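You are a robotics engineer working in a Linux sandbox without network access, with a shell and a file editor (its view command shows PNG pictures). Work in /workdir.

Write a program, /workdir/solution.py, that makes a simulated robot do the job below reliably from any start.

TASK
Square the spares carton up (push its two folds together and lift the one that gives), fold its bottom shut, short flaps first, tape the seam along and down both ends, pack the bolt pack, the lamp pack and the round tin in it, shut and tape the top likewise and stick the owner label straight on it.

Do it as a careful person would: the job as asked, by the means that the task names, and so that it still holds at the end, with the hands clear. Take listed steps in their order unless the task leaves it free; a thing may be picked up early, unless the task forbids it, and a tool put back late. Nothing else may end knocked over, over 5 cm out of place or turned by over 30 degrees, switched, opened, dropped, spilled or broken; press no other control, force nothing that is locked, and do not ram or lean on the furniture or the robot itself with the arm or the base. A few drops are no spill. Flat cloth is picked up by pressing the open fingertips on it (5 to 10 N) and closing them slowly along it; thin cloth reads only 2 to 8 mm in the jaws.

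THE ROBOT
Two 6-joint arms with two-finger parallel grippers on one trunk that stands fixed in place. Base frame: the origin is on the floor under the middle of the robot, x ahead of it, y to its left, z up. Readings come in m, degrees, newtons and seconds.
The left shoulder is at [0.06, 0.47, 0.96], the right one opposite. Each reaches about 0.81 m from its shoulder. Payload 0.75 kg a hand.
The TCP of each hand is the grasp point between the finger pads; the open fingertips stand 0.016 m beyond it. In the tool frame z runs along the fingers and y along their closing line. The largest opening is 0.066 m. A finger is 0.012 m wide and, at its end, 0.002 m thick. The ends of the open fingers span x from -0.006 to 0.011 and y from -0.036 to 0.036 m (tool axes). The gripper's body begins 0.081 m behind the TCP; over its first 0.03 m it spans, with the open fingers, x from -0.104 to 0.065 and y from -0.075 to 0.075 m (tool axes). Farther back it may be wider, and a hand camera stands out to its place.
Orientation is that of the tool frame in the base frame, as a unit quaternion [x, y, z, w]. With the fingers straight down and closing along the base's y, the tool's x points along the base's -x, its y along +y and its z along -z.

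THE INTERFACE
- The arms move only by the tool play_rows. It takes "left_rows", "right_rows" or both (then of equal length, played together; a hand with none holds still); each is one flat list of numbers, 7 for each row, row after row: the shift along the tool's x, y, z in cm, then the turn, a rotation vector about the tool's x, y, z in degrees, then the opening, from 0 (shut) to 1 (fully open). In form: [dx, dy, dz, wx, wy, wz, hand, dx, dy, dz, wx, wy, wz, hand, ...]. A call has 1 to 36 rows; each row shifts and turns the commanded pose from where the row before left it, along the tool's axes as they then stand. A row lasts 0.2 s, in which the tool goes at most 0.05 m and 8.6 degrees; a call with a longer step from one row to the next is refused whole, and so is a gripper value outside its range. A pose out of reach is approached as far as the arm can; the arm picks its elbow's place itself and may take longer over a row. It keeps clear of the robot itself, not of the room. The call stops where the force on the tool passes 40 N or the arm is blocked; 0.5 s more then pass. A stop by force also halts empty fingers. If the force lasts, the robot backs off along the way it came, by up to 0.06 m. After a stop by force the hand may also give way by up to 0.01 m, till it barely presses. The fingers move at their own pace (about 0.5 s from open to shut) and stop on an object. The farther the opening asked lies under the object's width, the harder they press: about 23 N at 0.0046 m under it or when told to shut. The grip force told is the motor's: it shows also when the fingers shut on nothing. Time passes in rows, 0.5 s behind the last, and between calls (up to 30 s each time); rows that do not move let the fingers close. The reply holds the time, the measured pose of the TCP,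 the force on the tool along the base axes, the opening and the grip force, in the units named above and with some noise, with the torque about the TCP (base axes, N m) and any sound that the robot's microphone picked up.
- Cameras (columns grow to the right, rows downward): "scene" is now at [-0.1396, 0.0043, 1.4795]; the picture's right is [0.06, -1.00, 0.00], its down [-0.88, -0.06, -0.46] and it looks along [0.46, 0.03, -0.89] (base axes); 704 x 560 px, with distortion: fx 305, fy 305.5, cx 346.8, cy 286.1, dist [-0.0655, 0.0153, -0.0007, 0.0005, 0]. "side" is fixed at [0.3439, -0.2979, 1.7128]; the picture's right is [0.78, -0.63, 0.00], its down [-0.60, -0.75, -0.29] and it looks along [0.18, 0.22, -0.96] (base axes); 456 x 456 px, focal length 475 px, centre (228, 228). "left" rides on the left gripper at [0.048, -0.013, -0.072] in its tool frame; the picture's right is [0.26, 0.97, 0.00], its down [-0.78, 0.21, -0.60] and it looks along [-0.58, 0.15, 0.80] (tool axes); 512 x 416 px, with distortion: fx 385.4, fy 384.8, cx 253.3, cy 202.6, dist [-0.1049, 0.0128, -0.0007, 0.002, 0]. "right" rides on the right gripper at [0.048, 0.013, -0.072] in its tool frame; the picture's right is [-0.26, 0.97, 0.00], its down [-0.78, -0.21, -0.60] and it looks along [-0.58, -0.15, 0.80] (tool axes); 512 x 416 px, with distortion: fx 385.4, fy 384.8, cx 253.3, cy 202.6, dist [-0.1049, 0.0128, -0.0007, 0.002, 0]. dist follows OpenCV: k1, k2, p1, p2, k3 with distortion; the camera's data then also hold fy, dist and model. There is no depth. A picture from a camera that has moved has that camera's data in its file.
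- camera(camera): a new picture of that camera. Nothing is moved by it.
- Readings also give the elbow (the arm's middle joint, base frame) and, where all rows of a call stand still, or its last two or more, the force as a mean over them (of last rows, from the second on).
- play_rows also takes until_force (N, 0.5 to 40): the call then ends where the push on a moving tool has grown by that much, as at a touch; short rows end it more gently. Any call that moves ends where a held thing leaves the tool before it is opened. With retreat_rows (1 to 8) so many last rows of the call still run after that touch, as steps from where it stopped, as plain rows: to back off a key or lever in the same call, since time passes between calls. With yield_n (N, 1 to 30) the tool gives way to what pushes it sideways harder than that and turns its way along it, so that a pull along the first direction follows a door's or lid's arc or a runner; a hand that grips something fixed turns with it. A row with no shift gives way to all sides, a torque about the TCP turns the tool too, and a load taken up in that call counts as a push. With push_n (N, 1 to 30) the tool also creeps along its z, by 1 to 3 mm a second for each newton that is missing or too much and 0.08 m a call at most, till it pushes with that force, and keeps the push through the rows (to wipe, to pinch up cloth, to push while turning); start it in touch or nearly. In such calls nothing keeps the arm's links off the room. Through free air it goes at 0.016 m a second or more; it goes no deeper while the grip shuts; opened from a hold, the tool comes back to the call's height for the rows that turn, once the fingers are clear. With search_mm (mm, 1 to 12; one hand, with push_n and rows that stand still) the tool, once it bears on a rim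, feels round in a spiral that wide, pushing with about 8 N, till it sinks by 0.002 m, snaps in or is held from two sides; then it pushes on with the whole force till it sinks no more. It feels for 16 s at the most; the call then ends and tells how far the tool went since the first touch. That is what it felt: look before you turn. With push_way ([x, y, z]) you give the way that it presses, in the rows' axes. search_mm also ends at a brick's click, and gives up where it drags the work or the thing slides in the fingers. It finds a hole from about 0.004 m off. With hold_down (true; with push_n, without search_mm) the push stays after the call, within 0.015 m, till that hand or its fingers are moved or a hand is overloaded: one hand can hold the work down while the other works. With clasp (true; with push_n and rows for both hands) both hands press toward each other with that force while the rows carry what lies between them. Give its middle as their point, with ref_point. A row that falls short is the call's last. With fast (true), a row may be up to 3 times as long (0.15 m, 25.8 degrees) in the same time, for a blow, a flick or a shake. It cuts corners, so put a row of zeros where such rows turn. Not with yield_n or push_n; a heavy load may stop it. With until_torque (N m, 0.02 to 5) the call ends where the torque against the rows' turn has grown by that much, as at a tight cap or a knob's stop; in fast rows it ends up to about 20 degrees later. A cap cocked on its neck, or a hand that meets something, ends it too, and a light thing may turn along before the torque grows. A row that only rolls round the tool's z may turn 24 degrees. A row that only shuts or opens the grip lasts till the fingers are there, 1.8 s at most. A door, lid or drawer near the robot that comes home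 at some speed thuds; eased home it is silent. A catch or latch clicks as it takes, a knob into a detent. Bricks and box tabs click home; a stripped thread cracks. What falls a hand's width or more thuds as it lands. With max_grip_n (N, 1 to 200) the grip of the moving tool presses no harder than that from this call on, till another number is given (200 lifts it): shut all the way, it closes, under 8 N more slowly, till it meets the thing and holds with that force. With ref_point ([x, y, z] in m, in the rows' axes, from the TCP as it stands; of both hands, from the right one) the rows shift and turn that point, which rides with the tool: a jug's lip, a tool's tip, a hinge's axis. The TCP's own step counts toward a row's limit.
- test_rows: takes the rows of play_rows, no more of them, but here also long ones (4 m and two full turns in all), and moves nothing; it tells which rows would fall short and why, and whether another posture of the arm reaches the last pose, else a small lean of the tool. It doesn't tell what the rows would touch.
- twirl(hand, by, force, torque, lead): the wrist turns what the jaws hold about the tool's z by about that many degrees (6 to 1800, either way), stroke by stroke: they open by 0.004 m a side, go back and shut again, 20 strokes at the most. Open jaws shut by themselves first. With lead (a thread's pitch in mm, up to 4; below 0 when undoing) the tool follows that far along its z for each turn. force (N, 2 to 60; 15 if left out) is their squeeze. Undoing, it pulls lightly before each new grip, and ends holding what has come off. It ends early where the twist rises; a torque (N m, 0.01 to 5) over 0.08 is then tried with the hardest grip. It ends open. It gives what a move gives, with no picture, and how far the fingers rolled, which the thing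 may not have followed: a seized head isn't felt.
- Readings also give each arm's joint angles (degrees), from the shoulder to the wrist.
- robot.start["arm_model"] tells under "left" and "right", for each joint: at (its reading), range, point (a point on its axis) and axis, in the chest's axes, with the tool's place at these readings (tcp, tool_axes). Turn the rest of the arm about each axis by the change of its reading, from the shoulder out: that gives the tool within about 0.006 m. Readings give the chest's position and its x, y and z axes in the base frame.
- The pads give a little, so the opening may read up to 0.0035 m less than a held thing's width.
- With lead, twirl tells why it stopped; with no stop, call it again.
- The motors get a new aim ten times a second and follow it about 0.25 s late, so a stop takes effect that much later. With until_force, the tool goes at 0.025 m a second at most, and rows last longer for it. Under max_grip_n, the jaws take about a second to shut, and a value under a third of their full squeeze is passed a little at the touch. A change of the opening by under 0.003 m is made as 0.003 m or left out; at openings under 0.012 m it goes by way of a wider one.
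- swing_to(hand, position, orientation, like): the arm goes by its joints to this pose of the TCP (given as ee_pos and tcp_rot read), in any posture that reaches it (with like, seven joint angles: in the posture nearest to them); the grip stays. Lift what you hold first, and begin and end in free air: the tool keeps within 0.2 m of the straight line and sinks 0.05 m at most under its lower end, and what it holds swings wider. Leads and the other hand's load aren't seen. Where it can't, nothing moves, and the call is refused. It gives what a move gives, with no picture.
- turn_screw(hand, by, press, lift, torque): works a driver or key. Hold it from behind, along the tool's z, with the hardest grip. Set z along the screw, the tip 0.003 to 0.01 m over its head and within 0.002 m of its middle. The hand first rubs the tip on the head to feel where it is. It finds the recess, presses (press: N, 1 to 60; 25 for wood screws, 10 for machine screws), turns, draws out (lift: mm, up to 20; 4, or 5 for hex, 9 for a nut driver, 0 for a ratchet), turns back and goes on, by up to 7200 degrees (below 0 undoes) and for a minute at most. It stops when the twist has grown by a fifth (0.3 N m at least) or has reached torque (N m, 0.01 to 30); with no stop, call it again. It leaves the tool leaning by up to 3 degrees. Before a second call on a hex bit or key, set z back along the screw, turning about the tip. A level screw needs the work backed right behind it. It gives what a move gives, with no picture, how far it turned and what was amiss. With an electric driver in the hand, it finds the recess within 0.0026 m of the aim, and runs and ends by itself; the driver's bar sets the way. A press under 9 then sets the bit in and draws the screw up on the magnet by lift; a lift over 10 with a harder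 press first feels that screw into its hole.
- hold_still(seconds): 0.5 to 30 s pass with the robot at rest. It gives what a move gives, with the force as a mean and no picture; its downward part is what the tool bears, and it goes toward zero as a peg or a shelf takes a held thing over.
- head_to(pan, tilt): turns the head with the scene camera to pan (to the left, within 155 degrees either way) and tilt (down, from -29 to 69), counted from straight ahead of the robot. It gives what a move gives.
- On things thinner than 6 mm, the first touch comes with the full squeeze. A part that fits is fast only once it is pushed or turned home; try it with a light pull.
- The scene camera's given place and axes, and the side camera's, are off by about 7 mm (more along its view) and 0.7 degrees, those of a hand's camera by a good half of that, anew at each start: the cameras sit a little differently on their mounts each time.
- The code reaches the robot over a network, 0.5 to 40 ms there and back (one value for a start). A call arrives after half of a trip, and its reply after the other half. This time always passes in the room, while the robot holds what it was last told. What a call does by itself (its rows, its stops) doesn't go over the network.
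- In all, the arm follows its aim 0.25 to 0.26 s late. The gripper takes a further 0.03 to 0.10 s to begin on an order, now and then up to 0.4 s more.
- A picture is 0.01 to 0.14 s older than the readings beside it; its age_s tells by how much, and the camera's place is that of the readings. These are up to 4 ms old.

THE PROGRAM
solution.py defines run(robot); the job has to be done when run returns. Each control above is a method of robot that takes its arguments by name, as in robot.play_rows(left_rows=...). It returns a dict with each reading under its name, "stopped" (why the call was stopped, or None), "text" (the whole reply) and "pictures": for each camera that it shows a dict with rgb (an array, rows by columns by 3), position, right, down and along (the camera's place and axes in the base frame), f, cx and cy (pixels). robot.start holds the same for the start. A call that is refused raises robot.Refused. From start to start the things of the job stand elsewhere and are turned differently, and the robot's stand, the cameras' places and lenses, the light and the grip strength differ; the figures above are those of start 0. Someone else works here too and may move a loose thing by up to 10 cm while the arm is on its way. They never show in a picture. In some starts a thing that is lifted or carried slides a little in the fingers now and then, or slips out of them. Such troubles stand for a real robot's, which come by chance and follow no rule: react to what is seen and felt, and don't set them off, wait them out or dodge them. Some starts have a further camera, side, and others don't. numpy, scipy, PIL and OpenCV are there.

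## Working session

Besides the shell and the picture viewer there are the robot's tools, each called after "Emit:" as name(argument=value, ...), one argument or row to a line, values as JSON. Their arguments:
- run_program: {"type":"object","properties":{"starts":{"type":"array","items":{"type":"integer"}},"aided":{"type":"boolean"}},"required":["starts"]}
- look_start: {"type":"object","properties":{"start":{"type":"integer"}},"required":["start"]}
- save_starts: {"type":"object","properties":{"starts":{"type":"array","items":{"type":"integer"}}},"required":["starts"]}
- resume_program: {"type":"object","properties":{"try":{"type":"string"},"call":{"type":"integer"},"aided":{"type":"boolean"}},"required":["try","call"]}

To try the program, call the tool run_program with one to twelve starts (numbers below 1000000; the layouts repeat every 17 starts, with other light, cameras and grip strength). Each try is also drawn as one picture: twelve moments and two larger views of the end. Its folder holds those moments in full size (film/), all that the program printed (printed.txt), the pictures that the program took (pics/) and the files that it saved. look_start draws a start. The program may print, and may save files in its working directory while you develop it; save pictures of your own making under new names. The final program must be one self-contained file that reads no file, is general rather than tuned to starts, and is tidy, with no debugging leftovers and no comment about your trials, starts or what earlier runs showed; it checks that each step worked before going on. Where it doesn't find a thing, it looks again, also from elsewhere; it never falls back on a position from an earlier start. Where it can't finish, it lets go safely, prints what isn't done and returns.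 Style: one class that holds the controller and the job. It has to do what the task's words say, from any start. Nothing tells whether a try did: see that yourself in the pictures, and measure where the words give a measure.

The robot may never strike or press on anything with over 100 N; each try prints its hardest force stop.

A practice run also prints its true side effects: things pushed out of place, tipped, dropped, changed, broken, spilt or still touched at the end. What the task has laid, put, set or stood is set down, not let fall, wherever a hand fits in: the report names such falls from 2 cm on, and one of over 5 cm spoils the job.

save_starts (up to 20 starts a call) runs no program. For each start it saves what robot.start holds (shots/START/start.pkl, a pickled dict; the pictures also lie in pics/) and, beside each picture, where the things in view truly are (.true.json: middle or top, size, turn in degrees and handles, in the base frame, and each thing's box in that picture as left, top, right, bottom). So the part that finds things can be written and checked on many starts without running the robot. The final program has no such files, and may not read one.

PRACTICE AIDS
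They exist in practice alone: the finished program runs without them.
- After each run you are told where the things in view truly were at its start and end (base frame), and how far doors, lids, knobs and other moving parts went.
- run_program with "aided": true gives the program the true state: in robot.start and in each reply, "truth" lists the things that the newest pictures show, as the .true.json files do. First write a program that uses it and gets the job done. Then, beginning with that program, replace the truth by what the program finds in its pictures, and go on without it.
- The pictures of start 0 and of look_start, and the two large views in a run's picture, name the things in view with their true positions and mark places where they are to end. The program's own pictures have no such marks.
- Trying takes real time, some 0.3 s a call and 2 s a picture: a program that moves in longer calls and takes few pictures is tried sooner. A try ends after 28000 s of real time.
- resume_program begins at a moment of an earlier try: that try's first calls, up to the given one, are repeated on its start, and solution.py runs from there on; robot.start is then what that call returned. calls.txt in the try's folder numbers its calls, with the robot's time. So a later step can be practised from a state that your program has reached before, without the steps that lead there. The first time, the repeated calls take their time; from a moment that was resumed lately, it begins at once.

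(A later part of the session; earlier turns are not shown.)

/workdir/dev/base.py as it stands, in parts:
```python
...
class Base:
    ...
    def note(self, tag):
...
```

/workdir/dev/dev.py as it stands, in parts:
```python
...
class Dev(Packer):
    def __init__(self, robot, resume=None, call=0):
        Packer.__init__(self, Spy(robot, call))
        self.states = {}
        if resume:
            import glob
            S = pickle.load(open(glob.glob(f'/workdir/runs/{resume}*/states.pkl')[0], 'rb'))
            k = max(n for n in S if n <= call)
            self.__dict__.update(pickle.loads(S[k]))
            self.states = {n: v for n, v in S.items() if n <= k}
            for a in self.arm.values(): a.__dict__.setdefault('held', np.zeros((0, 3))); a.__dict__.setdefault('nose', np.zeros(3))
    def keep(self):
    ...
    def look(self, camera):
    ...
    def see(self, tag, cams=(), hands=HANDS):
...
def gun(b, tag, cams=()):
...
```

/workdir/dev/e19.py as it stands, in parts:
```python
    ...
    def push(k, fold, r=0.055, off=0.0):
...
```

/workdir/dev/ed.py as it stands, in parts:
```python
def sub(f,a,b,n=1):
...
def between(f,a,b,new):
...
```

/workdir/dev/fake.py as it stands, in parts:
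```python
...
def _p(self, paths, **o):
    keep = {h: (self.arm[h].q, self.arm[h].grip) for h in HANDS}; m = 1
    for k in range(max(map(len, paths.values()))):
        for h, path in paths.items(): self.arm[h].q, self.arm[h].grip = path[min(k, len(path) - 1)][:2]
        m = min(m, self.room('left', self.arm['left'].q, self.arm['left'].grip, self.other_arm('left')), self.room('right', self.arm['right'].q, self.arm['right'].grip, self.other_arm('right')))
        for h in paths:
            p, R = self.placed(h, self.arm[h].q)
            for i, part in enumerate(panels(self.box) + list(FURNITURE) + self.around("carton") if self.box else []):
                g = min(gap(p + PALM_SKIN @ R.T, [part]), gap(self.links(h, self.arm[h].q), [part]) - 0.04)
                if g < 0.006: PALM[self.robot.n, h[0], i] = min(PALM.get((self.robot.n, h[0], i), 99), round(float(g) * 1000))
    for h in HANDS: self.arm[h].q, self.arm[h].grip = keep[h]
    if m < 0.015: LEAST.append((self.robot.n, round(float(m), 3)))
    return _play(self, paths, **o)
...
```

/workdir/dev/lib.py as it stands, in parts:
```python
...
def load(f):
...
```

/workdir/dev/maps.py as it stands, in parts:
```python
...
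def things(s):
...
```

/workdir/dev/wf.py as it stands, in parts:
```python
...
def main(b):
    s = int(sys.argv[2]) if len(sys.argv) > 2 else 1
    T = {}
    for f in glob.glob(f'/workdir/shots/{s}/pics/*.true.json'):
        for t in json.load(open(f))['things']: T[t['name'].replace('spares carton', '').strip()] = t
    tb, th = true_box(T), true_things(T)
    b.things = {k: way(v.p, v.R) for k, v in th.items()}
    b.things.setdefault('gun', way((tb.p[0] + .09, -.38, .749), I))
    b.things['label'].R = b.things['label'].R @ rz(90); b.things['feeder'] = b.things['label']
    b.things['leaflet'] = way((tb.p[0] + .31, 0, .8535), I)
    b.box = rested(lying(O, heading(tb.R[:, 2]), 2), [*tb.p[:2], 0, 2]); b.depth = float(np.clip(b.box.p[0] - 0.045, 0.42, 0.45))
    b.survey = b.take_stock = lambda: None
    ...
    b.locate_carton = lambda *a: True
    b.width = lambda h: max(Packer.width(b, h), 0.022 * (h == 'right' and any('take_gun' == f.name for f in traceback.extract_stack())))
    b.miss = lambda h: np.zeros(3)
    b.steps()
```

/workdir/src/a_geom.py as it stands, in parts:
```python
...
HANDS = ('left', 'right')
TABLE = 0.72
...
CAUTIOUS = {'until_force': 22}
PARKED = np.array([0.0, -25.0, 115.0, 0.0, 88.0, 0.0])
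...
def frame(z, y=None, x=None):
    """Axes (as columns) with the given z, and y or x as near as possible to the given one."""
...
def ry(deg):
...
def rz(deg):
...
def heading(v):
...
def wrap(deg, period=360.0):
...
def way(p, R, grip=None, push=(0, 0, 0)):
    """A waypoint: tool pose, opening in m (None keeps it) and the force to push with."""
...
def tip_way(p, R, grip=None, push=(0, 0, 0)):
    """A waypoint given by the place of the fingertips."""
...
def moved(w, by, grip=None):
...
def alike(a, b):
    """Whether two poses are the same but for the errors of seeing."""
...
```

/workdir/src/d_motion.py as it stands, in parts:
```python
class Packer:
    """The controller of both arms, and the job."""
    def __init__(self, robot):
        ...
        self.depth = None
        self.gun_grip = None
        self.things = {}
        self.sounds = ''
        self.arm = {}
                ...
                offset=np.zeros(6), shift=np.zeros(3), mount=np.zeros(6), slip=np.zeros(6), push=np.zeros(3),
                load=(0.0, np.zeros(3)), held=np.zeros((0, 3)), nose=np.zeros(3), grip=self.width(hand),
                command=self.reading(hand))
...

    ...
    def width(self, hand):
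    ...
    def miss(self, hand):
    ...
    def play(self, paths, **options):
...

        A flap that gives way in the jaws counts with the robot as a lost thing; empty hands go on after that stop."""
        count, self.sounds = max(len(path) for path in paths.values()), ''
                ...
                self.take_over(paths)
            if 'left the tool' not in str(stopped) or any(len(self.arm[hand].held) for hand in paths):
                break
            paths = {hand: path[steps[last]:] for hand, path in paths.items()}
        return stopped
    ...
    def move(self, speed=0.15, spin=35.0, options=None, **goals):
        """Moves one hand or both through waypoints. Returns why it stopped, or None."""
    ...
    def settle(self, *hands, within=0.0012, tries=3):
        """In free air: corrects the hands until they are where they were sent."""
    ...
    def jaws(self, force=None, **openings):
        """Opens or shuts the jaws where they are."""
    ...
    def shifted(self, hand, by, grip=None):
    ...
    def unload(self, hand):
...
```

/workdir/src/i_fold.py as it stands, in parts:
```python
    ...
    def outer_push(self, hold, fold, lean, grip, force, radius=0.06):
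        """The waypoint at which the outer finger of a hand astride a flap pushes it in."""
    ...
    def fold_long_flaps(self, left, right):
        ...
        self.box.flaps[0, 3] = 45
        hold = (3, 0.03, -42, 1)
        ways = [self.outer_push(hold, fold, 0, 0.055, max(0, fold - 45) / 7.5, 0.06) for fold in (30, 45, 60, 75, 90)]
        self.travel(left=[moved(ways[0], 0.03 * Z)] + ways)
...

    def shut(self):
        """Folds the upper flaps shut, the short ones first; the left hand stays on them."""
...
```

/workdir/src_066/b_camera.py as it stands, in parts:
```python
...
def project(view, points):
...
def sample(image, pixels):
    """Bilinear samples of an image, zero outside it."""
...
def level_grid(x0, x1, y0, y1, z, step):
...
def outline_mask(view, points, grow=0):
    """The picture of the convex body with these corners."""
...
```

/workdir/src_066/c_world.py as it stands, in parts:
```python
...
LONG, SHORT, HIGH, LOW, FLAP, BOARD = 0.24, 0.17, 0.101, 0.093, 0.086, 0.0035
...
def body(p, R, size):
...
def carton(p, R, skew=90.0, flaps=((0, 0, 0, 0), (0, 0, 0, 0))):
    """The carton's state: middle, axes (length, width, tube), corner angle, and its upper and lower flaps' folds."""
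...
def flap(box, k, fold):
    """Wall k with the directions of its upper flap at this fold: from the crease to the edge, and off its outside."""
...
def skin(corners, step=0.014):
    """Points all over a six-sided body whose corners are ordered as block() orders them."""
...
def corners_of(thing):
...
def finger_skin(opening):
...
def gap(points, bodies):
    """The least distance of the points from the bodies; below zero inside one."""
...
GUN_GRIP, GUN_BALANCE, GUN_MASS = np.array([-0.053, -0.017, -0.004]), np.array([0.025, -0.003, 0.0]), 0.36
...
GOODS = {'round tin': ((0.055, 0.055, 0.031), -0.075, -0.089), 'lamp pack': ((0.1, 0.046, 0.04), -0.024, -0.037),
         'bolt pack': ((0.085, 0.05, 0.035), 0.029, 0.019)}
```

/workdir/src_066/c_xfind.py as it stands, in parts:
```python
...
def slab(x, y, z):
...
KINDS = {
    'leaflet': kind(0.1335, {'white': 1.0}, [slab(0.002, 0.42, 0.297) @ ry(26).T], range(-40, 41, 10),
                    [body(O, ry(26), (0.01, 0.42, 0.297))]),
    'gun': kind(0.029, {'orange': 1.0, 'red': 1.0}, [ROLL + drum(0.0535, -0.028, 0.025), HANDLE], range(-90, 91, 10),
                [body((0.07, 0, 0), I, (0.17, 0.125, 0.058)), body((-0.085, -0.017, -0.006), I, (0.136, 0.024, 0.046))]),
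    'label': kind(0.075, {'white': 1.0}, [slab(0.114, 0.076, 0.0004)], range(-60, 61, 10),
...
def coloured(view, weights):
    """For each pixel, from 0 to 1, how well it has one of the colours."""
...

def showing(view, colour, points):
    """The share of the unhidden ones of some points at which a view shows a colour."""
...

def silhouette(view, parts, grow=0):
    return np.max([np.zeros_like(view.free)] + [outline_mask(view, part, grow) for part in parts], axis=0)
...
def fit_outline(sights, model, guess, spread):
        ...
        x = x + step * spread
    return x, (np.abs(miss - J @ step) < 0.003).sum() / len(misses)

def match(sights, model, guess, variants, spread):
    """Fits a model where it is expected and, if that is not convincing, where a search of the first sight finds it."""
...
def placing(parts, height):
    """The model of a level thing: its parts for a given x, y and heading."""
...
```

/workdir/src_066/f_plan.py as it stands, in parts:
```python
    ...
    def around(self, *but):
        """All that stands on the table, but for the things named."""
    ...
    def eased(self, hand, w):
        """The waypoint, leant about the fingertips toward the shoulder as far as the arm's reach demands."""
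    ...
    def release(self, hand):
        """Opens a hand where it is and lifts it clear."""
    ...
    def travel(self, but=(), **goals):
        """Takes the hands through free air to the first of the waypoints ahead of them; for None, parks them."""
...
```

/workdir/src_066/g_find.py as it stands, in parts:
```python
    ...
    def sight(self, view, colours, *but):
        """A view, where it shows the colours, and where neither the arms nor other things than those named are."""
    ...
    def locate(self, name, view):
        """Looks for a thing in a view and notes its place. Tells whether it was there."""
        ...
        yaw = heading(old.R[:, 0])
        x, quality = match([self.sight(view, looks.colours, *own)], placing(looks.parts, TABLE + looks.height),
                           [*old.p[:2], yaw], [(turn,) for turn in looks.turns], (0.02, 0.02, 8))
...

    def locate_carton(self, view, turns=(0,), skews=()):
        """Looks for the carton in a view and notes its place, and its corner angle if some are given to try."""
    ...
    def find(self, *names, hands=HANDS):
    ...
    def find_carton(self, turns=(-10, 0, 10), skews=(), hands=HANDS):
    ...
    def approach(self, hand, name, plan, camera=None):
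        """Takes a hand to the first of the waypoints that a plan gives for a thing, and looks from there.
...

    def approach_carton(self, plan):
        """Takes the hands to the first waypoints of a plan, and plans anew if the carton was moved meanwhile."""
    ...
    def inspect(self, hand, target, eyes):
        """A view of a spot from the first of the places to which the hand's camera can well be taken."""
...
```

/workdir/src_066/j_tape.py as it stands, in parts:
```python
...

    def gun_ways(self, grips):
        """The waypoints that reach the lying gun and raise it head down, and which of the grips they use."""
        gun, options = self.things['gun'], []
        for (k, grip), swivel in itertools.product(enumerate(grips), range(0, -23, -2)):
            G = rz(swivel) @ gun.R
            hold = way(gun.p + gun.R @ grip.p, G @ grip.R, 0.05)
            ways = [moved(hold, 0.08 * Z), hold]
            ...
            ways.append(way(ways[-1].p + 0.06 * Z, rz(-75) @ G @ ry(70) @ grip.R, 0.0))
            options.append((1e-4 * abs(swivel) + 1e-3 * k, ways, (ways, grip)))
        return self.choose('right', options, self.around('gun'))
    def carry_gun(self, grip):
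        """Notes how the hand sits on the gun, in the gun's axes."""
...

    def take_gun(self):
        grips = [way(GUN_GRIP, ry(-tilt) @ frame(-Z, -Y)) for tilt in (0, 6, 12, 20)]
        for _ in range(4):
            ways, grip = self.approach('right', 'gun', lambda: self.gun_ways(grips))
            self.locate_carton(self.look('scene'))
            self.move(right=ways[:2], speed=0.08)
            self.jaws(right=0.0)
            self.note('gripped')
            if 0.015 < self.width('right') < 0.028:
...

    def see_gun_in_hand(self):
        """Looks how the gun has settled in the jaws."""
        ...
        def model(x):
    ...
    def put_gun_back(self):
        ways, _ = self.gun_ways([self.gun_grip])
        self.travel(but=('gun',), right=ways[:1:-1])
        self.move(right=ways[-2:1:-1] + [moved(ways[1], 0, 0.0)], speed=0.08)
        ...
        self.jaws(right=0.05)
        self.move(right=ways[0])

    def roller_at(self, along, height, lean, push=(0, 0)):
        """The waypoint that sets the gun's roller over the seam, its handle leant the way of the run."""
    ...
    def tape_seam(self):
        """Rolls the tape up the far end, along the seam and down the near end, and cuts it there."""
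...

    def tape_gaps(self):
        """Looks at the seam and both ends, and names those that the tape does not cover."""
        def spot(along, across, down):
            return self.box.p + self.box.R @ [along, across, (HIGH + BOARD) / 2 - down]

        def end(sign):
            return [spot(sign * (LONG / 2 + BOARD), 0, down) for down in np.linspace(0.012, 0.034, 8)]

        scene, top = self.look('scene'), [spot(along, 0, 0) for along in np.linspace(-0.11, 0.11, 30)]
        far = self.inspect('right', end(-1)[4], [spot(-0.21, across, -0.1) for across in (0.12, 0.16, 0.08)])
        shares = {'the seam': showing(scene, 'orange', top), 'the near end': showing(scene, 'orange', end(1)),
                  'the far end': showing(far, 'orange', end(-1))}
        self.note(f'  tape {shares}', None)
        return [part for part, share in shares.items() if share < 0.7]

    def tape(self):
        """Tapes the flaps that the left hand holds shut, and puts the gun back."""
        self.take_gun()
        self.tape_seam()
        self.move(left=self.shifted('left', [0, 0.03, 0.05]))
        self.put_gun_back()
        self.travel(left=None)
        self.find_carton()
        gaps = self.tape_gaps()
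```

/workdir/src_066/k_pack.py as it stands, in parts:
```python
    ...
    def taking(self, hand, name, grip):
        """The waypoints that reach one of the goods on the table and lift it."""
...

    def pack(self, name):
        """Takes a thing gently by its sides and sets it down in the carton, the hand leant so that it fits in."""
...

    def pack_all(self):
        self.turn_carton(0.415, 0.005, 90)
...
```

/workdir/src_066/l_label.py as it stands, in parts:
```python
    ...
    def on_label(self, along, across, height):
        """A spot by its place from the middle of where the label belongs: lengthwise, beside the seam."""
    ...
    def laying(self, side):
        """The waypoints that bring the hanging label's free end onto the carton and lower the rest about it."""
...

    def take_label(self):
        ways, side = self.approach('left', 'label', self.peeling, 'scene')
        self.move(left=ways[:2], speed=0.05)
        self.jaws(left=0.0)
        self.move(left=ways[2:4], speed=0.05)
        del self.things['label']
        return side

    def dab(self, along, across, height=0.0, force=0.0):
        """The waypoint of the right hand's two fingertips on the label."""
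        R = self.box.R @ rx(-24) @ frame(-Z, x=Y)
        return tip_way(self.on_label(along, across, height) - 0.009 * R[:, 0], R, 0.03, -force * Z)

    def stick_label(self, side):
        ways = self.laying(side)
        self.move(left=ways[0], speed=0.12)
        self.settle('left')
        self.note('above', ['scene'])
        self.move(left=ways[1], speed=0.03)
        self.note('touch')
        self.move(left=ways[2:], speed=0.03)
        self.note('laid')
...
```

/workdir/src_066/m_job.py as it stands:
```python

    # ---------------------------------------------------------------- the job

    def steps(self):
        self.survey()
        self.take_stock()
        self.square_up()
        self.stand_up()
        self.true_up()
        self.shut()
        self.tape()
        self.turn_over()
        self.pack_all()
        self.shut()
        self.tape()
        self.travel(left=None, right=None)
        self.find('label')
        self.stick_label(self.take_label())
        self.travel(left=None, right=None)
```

View /workdir/v/a.png

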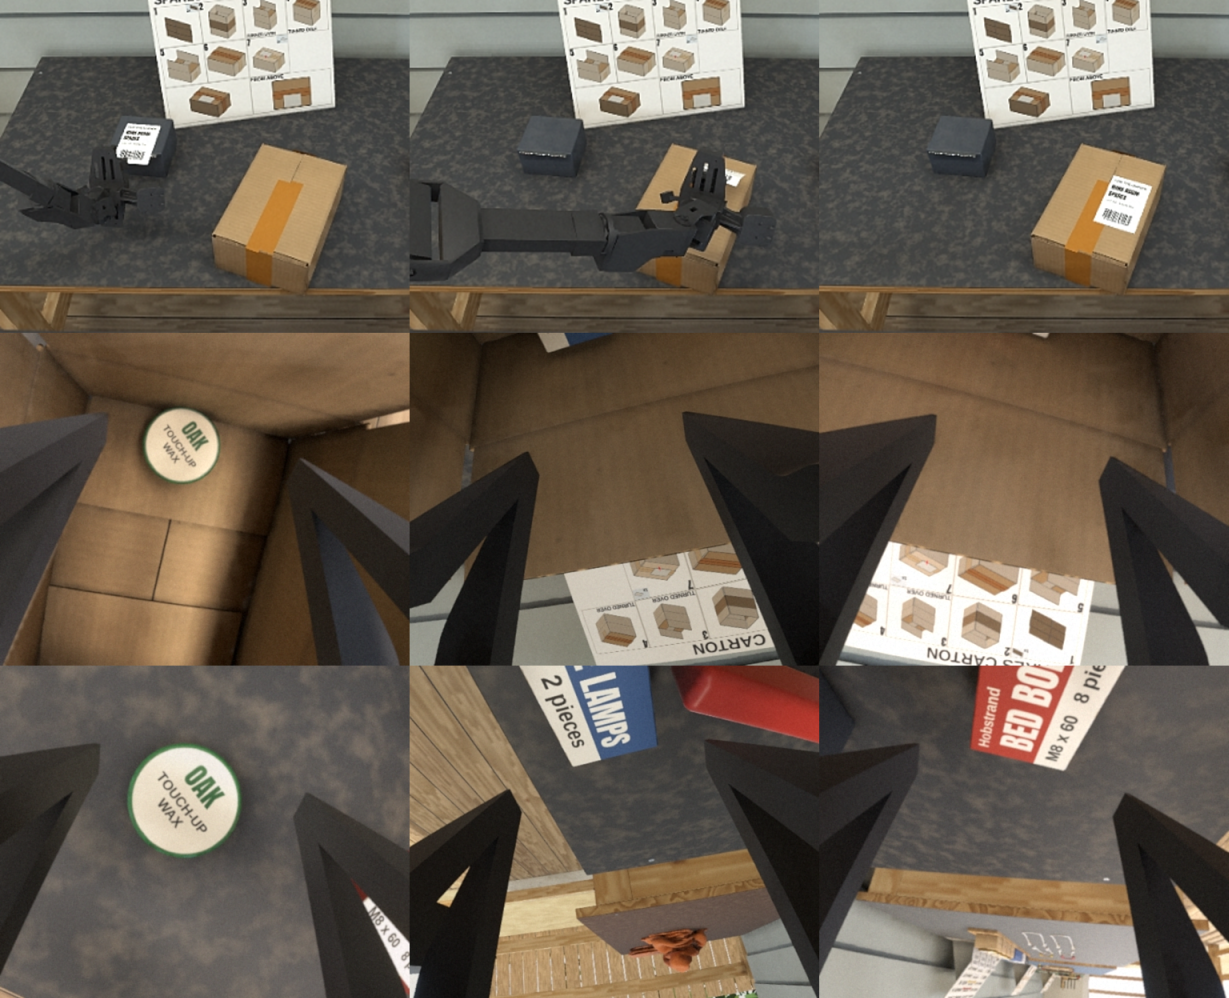

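```bash
cd /workdir; python3 - <<'E'
exec(open('dev/ed.py').read())
# --- finding
f='src/c_xfind.py'
between(f,"def showing(","def silhouette(",'''def showing(view, colours, points):
    """The share of the unhidden ones of some points at which a view shows the colours."""
    pixels = project(view, points)
    seen = sample(view.free * 255, pixels) > 200
    return float(sample(coloured(view, colours), pixels)[seen].mean()) if seen.any() else 0.0


def tints(view, points):
    """The ratios of red to green and of green to blue at some points, as logarithms."""
    return np.diff(np.log(sample(cv2.GaussianBlur(view.rgb, (0, 0), 1), project(view, points)) + 6.0))


''')
sub(f,"return x, (np.abs(miss - J @ step) < 0.003).sum() / len(misses)","return x, (np.abs(miss - J @ step) < 0.003).sum() / max(len(misses), 32)")
f='src/g_find.py'
between(f,"        x, quality = match([self.sight(view, looks.colours, *own)]","    def locate_carton(",'''        sight, model = self.sight(view, looks.colours, *own), placing(looks.parts, TABLE + looks.height)
        x, quality = match([sight], model, [*old.p[:2], yaw], [(turn,) for turn in looks.turns], (0.02, 0.02, 8))
        inside = silhouette(view, model(x)) * sight[2] > 0
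        vivid = {colour: 1.0 for colour in looks.colours if colour != 'white'} or looks.colours
        self.note(f'  {name} by {view.camera}: {(x * [1000, 1000, 1]).round(1)} q {quality:.2f} c {coloured(view, vivid)[inside].sum() / max(1, inside.sum()):.2f}', None)
        if quality < 0.42 or coloured(view, vivid)[inside].sum() <= 0.06 * inside.sum():
            return False
        yaw += wrap(x[2] - yaw, 360 if name == 'gun' else 180) * (name != 'round tin')
        self.things.update(dict.fromkeys(own, way((*x[:2], TABLE + looks.height), rz(yaw))))
        return True

''')
sub(f,"    def approach_carton(",'''    def grasp(self, hand, name, plan, width, force):
        """Lowers the open hand round a thing as planned and grips it; where that fails, looks for it again."""
        for _ in range(4):
            ways, *rest = self.approach(hand, name, plan)
            seen = self.things[name]
            if not self.move(speed=0.06, options=CAUTIOUS, **{hand: ways[:2]}):
                self.locate(name, self.look(hand))
                if alike(seen, self.things[name]):
                    self.things[name] = seen
                    self.jaws(force, **{hand: 0.0})
                    self.note('gripped')
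                    if abs(self.width(hand) - width) < 0.008:
                        return ways, *rest
            self.release(hand)
            self.travel(**{hand: None})
            self.find(name, hands=(hand,))
        raise RuntimeError(f'the {name} cannot be taken')

    def approach_carton(''')
# --- motion: a lost thing
f='src/d_motion.py'
sub(f,'''        A flap that gives way in the jaws counts with the robot as a lost thing; empty hands go on after that stop."""''',
'''        A flap that gives way in the jaws counts with the robot as a lost thing; the hands go on after such a stop."""''')
sub(f,'''            if 'left the tool' not in str(stopped) or any(len(self.arm[hand].held) for hand in paths):
                break
''','''            if 'left the tool' not in str(stopped):
                break
            for hand in paths:
                if len(self.arm[hand].held):
                    self.reply = self.robot.hold_still(seconds=1.0)
                    if self.width(hand) < 0.012:
                        self.unload(hand)
                        raise RuntimeError(f'the {hand} hand lost what it held')
''')
sub(f,"        self.gun_grip = None\n","        self.gun_grip = None\n        self.gun_swivel = 0.0\n")
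# --- flaps held
f='src/i_fold.py'
between(f,"        hold = (3, 0.03, -42, 1)\n        ways = [self.outer_push","    def shut(",'''        self.hold_flaps((30, 45, 60, 75, 90))
        self.move(right=moved(second[3], 0))

    def hold_flaps(self, folds):
        """Pushes the left long flap down through these folds, until a left finger bears on each long flap."""
        ways = [self.outer_push((3, 0.03, -42, 1), fold, 0, 0.055, max(0, fold - 45) / 7.5, 0.06) for fold in folds]
        self.travel(left=[moved(ways[0], 0.03 * Z)] + ways)
        self.move(speed=0.06, left=ways + [way(ways[-1].p, ways[-1].R, push=-15 * Z)])
        self.box.flaps[0] = 90
        self.note('astride')
        if np.linalg.norm(self.miss('left')) > 0.016:
            raise RuntimeError('the long flaps do not lie shut')

''')
# --- gun and tape
f='src/j_tape.py'
sub(f,'''    def gun_ways(self, grips):
        """The waypoints that reach the lying gun and raise it head down, and which of the grips they use."""''','''    def gun_ways(self, grips, back=0.0):
        """The waypoints that reach the lying gun and raise it head down, with the grip and the swivel that they use."""''')
sub(f,"G = rz(swivel) @ gun.R\n","G = rz(swivel - back) @ gun.R\n")
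sub(f,"ways, (ways, grip)))","ways, (ways, grip, swivel)))")
between(f,"    def take_gun(","    def see_gun_in_hand(",'''    def take_gun(self):
        grips = [way(GUN_GRIP, ry(-tilt) @ frame(-Z, -Y)) for tilt in (0, 6, 12, 20)]
        ways, grip, _ = self.grasp('right', 'gun', lambda: self.gun_ways(grips), 0.022, 200)
        self.locate_carton(self.look('scene'))
        self.carry_gun(grip)
        self.move(right=ways[2:], speed=0.08)

''')
sub(f,"        ways, _ = self.gun_ways([self.gun_grip])\n","        ways, _, self.gun_swivel = self.gun_ways([self.gun_grip], self.gun_swivel)\n")
sub(f,"        self.move(right=ways[0])\n","        self.move(right=ways[0])\n        self.things['gun'] = way(ways[1].p - ways[1].R @ (self.gun_grip.p @ self.gun_grip.R), ways[1].R @ self.gun_grip.R.T)\n")
between(f,"    def tape_gaps(","",'''    def tape_gaps(self):
        """Looks at the seam and both ends, and names those where the tape's line looks like the board beside it."""
        def spots(along, down):
            line = np.column_stack(np.broadcast_arrays(along, 0.0, (HIGH + BOARD) / 2 - down))
            return self.box.p + (line + np.outer((-0.009, 0.009, -0.05, 0.05), Y)[:, None]) @ self.box.R.T

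        end, downs, scene = LONG / 2 + BOARD, np.linspace(0.012, 0.034, 6), self.look('scene')
        eyes = [self.box.p + self.box.R @ [-0.21, across, 0.15] for across in (0.12, 0.16, 0.08)]
        far, gaps = self.inspect('right', spots(-end, downs).mean((0, 1)), eyes), []
        for part, view, points in (('the seam', scene, spots(np.linspace(-0.11, 0.11, 23), 0.0)),
                                   ('the near end', scene, spots(end, downs)), ('the far end', far, spots(-end, downs))):
            tint = tints(view, points)
            change = np.linalg.norm(tint[:2, None] - tint[None, 2:], axis=-1).max(1).mean(0)
            self.note(f'  tape {part} {np.sort(change)[[0, 1, 2, -1]].round(2)}', None)
            if (change < 0.07).mean() > 0.2:
                gaps.append(part)
        return gaps

    def tape(self):
        """Tapes the flaps that the left hand holds shut and puts the gun back; once more if tape is missing."""
        for again in range(3):
            if again:
                self.travel(right=None)
                self.find('gun', hands=('right',))
            if not self.arm['left'].push.any():
                self.hold_flaps((70, 90))
            try:
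                self.take_gun()
                self.tape_seam()
            except RuntimeError:
                if len(self.arm['right'].held):
                    raise
                self.release('right')
                continue
            self.move(left=self.shifted('left', [0, 0.03, 0.05]))
            self.put_gun_back()
            self.travel(left=None)
            self.find_carton()
            if not self.tape_gaps():
                return
        raise RuntimeError('the tape does not cover the seam and both ends')
''')
# --- packing
f='src/k_pack.py'
between(f,"    def pack(self, name):","    def pack_all(",'''    def put_in(self, name):
        """Takes a thing gently by its sides and sets it down in the carton, the hand leant so that it fits in.

        Tells whether it is then seen there."""
        size, lowered, set_down = GOODS[name]
        hand, tin = HANDS[int(self.things[name].p[1] < 0)], name == 'round tin'
        grip = tip_way([0.0 if tin else 0.04 - size[0] / 2, 0, size[2] / 2 - 0.014],
                       ry(33) @ frame(-Z, x=-X) if tin else ry(27) @ frame(-Z, x=X))
        taken, = self.grasp(hand, name, lambda: self.taking(hand, name, grip), size[1] - 0.001, 10)
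        arm = self.arm[hand]
        arm.held, arm.load = (skin(slab(*size)) - grip.p) @ grip.R, (0.05, O)
        arm.back = [moved(taken[2], 0, 0.0), moved(taken[1], 0, 0.0)]
        del self.things[name]
        self.move(speed=0.08, **{hand: arm.back[0]})
        self.note('lifted', ['scene', hand])
        Q = self.box.R @ rz(0 if tin else 90)

        def inside(along, height):
            spot = self.box.p + self.box.R @ [along, 0 if tin else -0.035, height + size[2] - 0.014 - (LOW - BOARD) / 2]
            return tip_way(spot, Q @ grip.R)

        ways = [inside(0.0, 0.2), inside(lowered, 0.13), inside(lowered, 0.007), inside(set_down, 0.004), inside(set_down, -0.001)]
        self.travel(**{hand: ways})
        self.settle(hand)
        self.note('over', ['scene', hand])
        self.move(speed=0.08, **{hand: ways[1]})
        self.move(speed=0.08, options=CAUTIOUS, **{hand: ways[2]})
        self.note('down')
        self.move(speed=0.03, **{hand: ways[3:]})
        self.note('set')
        if self.miss(hand)[2] > 0.02:
            raise RuntimeError(f'the {name} does not go down into the carton')
        self.unload(hand)
        self.jaws(200, **{hand: size[1] + 0.006})
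        self.move(speed=0.1, **{hand: [inside(set_down, 0.03), inside(lowered, 0.05)]})
        close = self.look(hand)
        self.move(speed=0.1, **{hand: ways[1::-1]})
        self.travel(**{hand: None})
        top = ways[-1].p + (level_grid(*np.outer(size[:2], (-0.35, 0.35)).ravel(), size[2] / 2, 0.005) - grip.p) @ Q.T
        self.note(f'  inside {[round(showing(view, KINDS[name].colours, top), 2) for view in (close, self.look("scene"))]}', None)
        return max(showing(view, KINDS[name].colours, top) for view in (close, self.look('scene'))) > 0.2

    def pack(self, name):
        for _ in range(3):
            self.find(name)
            try:
                if self.put_in(name):
                    return self.find_carton()
            except RuntimeError:
                self.stand_clear()
        raise RuntimeError(f'the {name} does not get into the carton')

''')
sub('src/d_motion.py',"nose=np.zeros(3), grip","nose=np.zeros(3), back=None, grip")
# --- label
f='src/l_label.py'
between(f,"    def take_label(","    def dab(",'''    def take_label(self):
        """Peels the label off and brings it over the carton. Returns which way round the hand holds it."""
        for _ in range(3):
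            self.find('label')
            ways, side = self.approach('left', 'label', self.peeling, 'scene')
            label = self.things['label']
            if self.move(left=ways[:2], speed=0.05, options=CAUTIOUS):
                self.move(left=ways[0], speed=0.05)
            else:
                self.jaws(left=0.0)
                self.move(left=ways[2:4], speed=0.05)
                self.move(left=self.laying(side)[0], speed=0.12)
                left_over = label.p + level_grid(-0.04, 0.04, -0.025, 0.025, 0.0, 0.005) @ label.R.T
                self.note(f"  on the feeder {showing(self.look('scene'), {'white': 1.0}, left_over):.2f}", None)
                if showing(self.look('scene'), {'white': 1.0}, left_over) < 0.3:
                    del self.things['label']
                    return side
            self.travel(left=None)
        raise RuntimeError('the label does not come off its feeder')

''')
sub(f,"        self.move(left=ways[0], speed=0.12)\n        self.settle('left')\n        self.note('above', ['scene'])\n","        self.settle('left')\n")
open(f,'a').write('''
    def label(self):
        self.travel(left=None, right=None)
        self.stick_label(self.take_label())
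        self.travel(left=None, right=None)
        self.find_carton()
        spot, seam, view = self.on_label(0, 0, 0), heading(self.box.R[:, 0]), self.look('scene')
        x, quality = match([(view, coloured(view, {'white': 1.0}), outline_mask(view, corners_of(body(
            self.box.p, self.box.R, (LONG + 0.02, SHORT + 0.02, HIGH + 0.02)))))], placing(KINDS['label'].parts, spot[2]),
                           [*spot[:2], seam], [(seam + turn,) for turn in range(-30, 31, 10)], (0.02, 0.02, 8))
        self.note(f'  label {((x[:2] - spot[:2]) @ self.box.R[:2, :2] * 1000).round(1)} turn {wrap(x[2] - seam, 180):.1f} q {quality:.2f}', None)
        if quality < 0.5 or abs(wrap(x[2] - seam, 180)) > 5:
            raise RuntimeError('the label is not seen to lie straight on the carton')
''')
open('src/m_job.py','w').write('''
    # ---------------------------------------------------------------- the job

    def stand_clear(self):
        """Puts what the hands hold back where it was taken, lets go of all else and parks the arms."""
        for hand, arm in self.arm.items():
            if len(arm.held) or np.abs(arm.q - PARKED).max() > 5:
                self.move(**{hand: self.shifted(hand, O)})
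                if not len(arm.held):
                    self.release(hand)
                    continue
                self.move(speed=0.08, **{hand: self.eased(hand, self.shifted(hand, 0.1 * Z))})
                if arm.load[0] == GUN_MASS:
                    self.put_gun_back()
                else:
                    self.travel(**{hand: arm.back})
                    self.move(speed=0.05, **{hand: arm.back})
                    self.release(hand)
        self.travel(left=None, right=None)

    def work(self):
        """Does the steps of the job in their order; where one fails, lets go and tells what is not done."""
        steps = [('looking the table over', self.survey, self.take_stock),
                 ('squaring the carton up', self.square_up, self.stand_up, self.true_up),
                 ('folding the bottom shut', self.shut), ('taping the bottom', self.tape),
                 ('packing', self.turn_over, self.pack_all),
                 ('folding the top shut', self.shut), ('taping the top', self.tape), ('labelling', self.label)]
        for k, (_, *parts) in enumerate(steps):
            try:
                for part in parts:
                    part()
            except (RuntimeError, self.robot.Refused) as trouble:
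                self.note(traceback.format_exc()[-1500:], None)
                print(f'Stopped, as {trouble}. Not done:', ', '.join(step[0] for step in steps[k:]))
                return self.give_up()

    def give_up(self):
        try:
            self.stand_clear()
        except (RuntimeError, self.robot.Refused) as trouble:
            print(f'The hands are not clear, as {trouble}.')
''')
E
cat > dev/w.py <<'E'
WATCH = ['round tin', 'lamp pack', 'bolt pack', 'owner label']
def main(b):
    b.work()
    b.see('end', ['scene'])
QUIET = True
E
python3 - <<'E'
exec(open('/workdir/dev/ed.py').read())
f='/workdir/dev/wf.py'
between(f,"    b.width = lambda","",'''    def width(h):
        for fr, _ in traceback.walk_stack(None):
            if fr.f_code.co_name == 'grasp': return fr.f_locals['width']
        return Packer.width(b, h)
    b.width = width
    b.miss = lambda h: np.zeros(3)
    b.tape_gaps = lambda g=b.tape_gaps: g() and []
    globals()['showing'] = lambda *a: 0.25
    globals()['match'] = lambda s, m, g, *a: (np.array(g), 1.0)
    keep = dict(b.things)
    b.work()
''')
sub('/workdir/dev/dev.py',"a.__dict__.setdefault('nose', np.zeros(3))","a.__dict__.setdefault('nose', np.zeros(3))")
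sub('/workdir/dev/fake.py',"    for h in HANDS: self.arm[h].q, self.arm[h].grip = keep[h]","""            for name in self.things:
                g = gap(p + np.vstack([finger_skin(self.arm[h].grip), self.arm[h].held]) @ R.T, self.around('carton', *[n for n in self.things if n != name]))
                if g < 0.006: PALM[self.robot.n, h[0].upper(), name] = min(PALM.get((self.robot.n, h[0].upper(), name), 99), round(float(g) * 1000))
    for h in HANDS: self.arm[h].q, self.arm[h].grip = keep[h]""")
E
./mk dev/wf.py; timeout 550 python3 dev/fake.py q 1 | grep -v "^chose" | sed 's/chose.*//' | cut -c1-1800 | tail -30
```

```text
room 0.0007 by [-0.01  -0.005  0.   ] 0.0094
34 dragged, 37 seen, 
room 0.0134 by [0. 0. 0.] 0.0134
43 pushed, 44 gave, 45 55,     part()
    ~~~~^^
  File "solution.py", line 1331, in square_up
    self.push_folds(force, down)
    ~~~~~~~~~~~~~~~^^^^^^^^^^^^^
  File "solution.py", line 1318, in push_folds
    if self.feel_table({hand: ways[1] for hand, ways in goals.items()}) and opens():
                                                                            ~~~~~^^
  File "solution.py", line 1316, in opens
    return self.locate_carton(self.look('scene'), skews=(2, 55)) and self.box.skew > 35
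           ~~~~~~~~~~~~~~~~~~^^^^^^^^^^^^^^^^^^^^^^^^^^^^^^^^^^^
TypeError: main.<locals>.<lambda>() got an unexpected keyword argument 'skews'


robot time 29 cpu 11
least room between the arms [] palm {}
```

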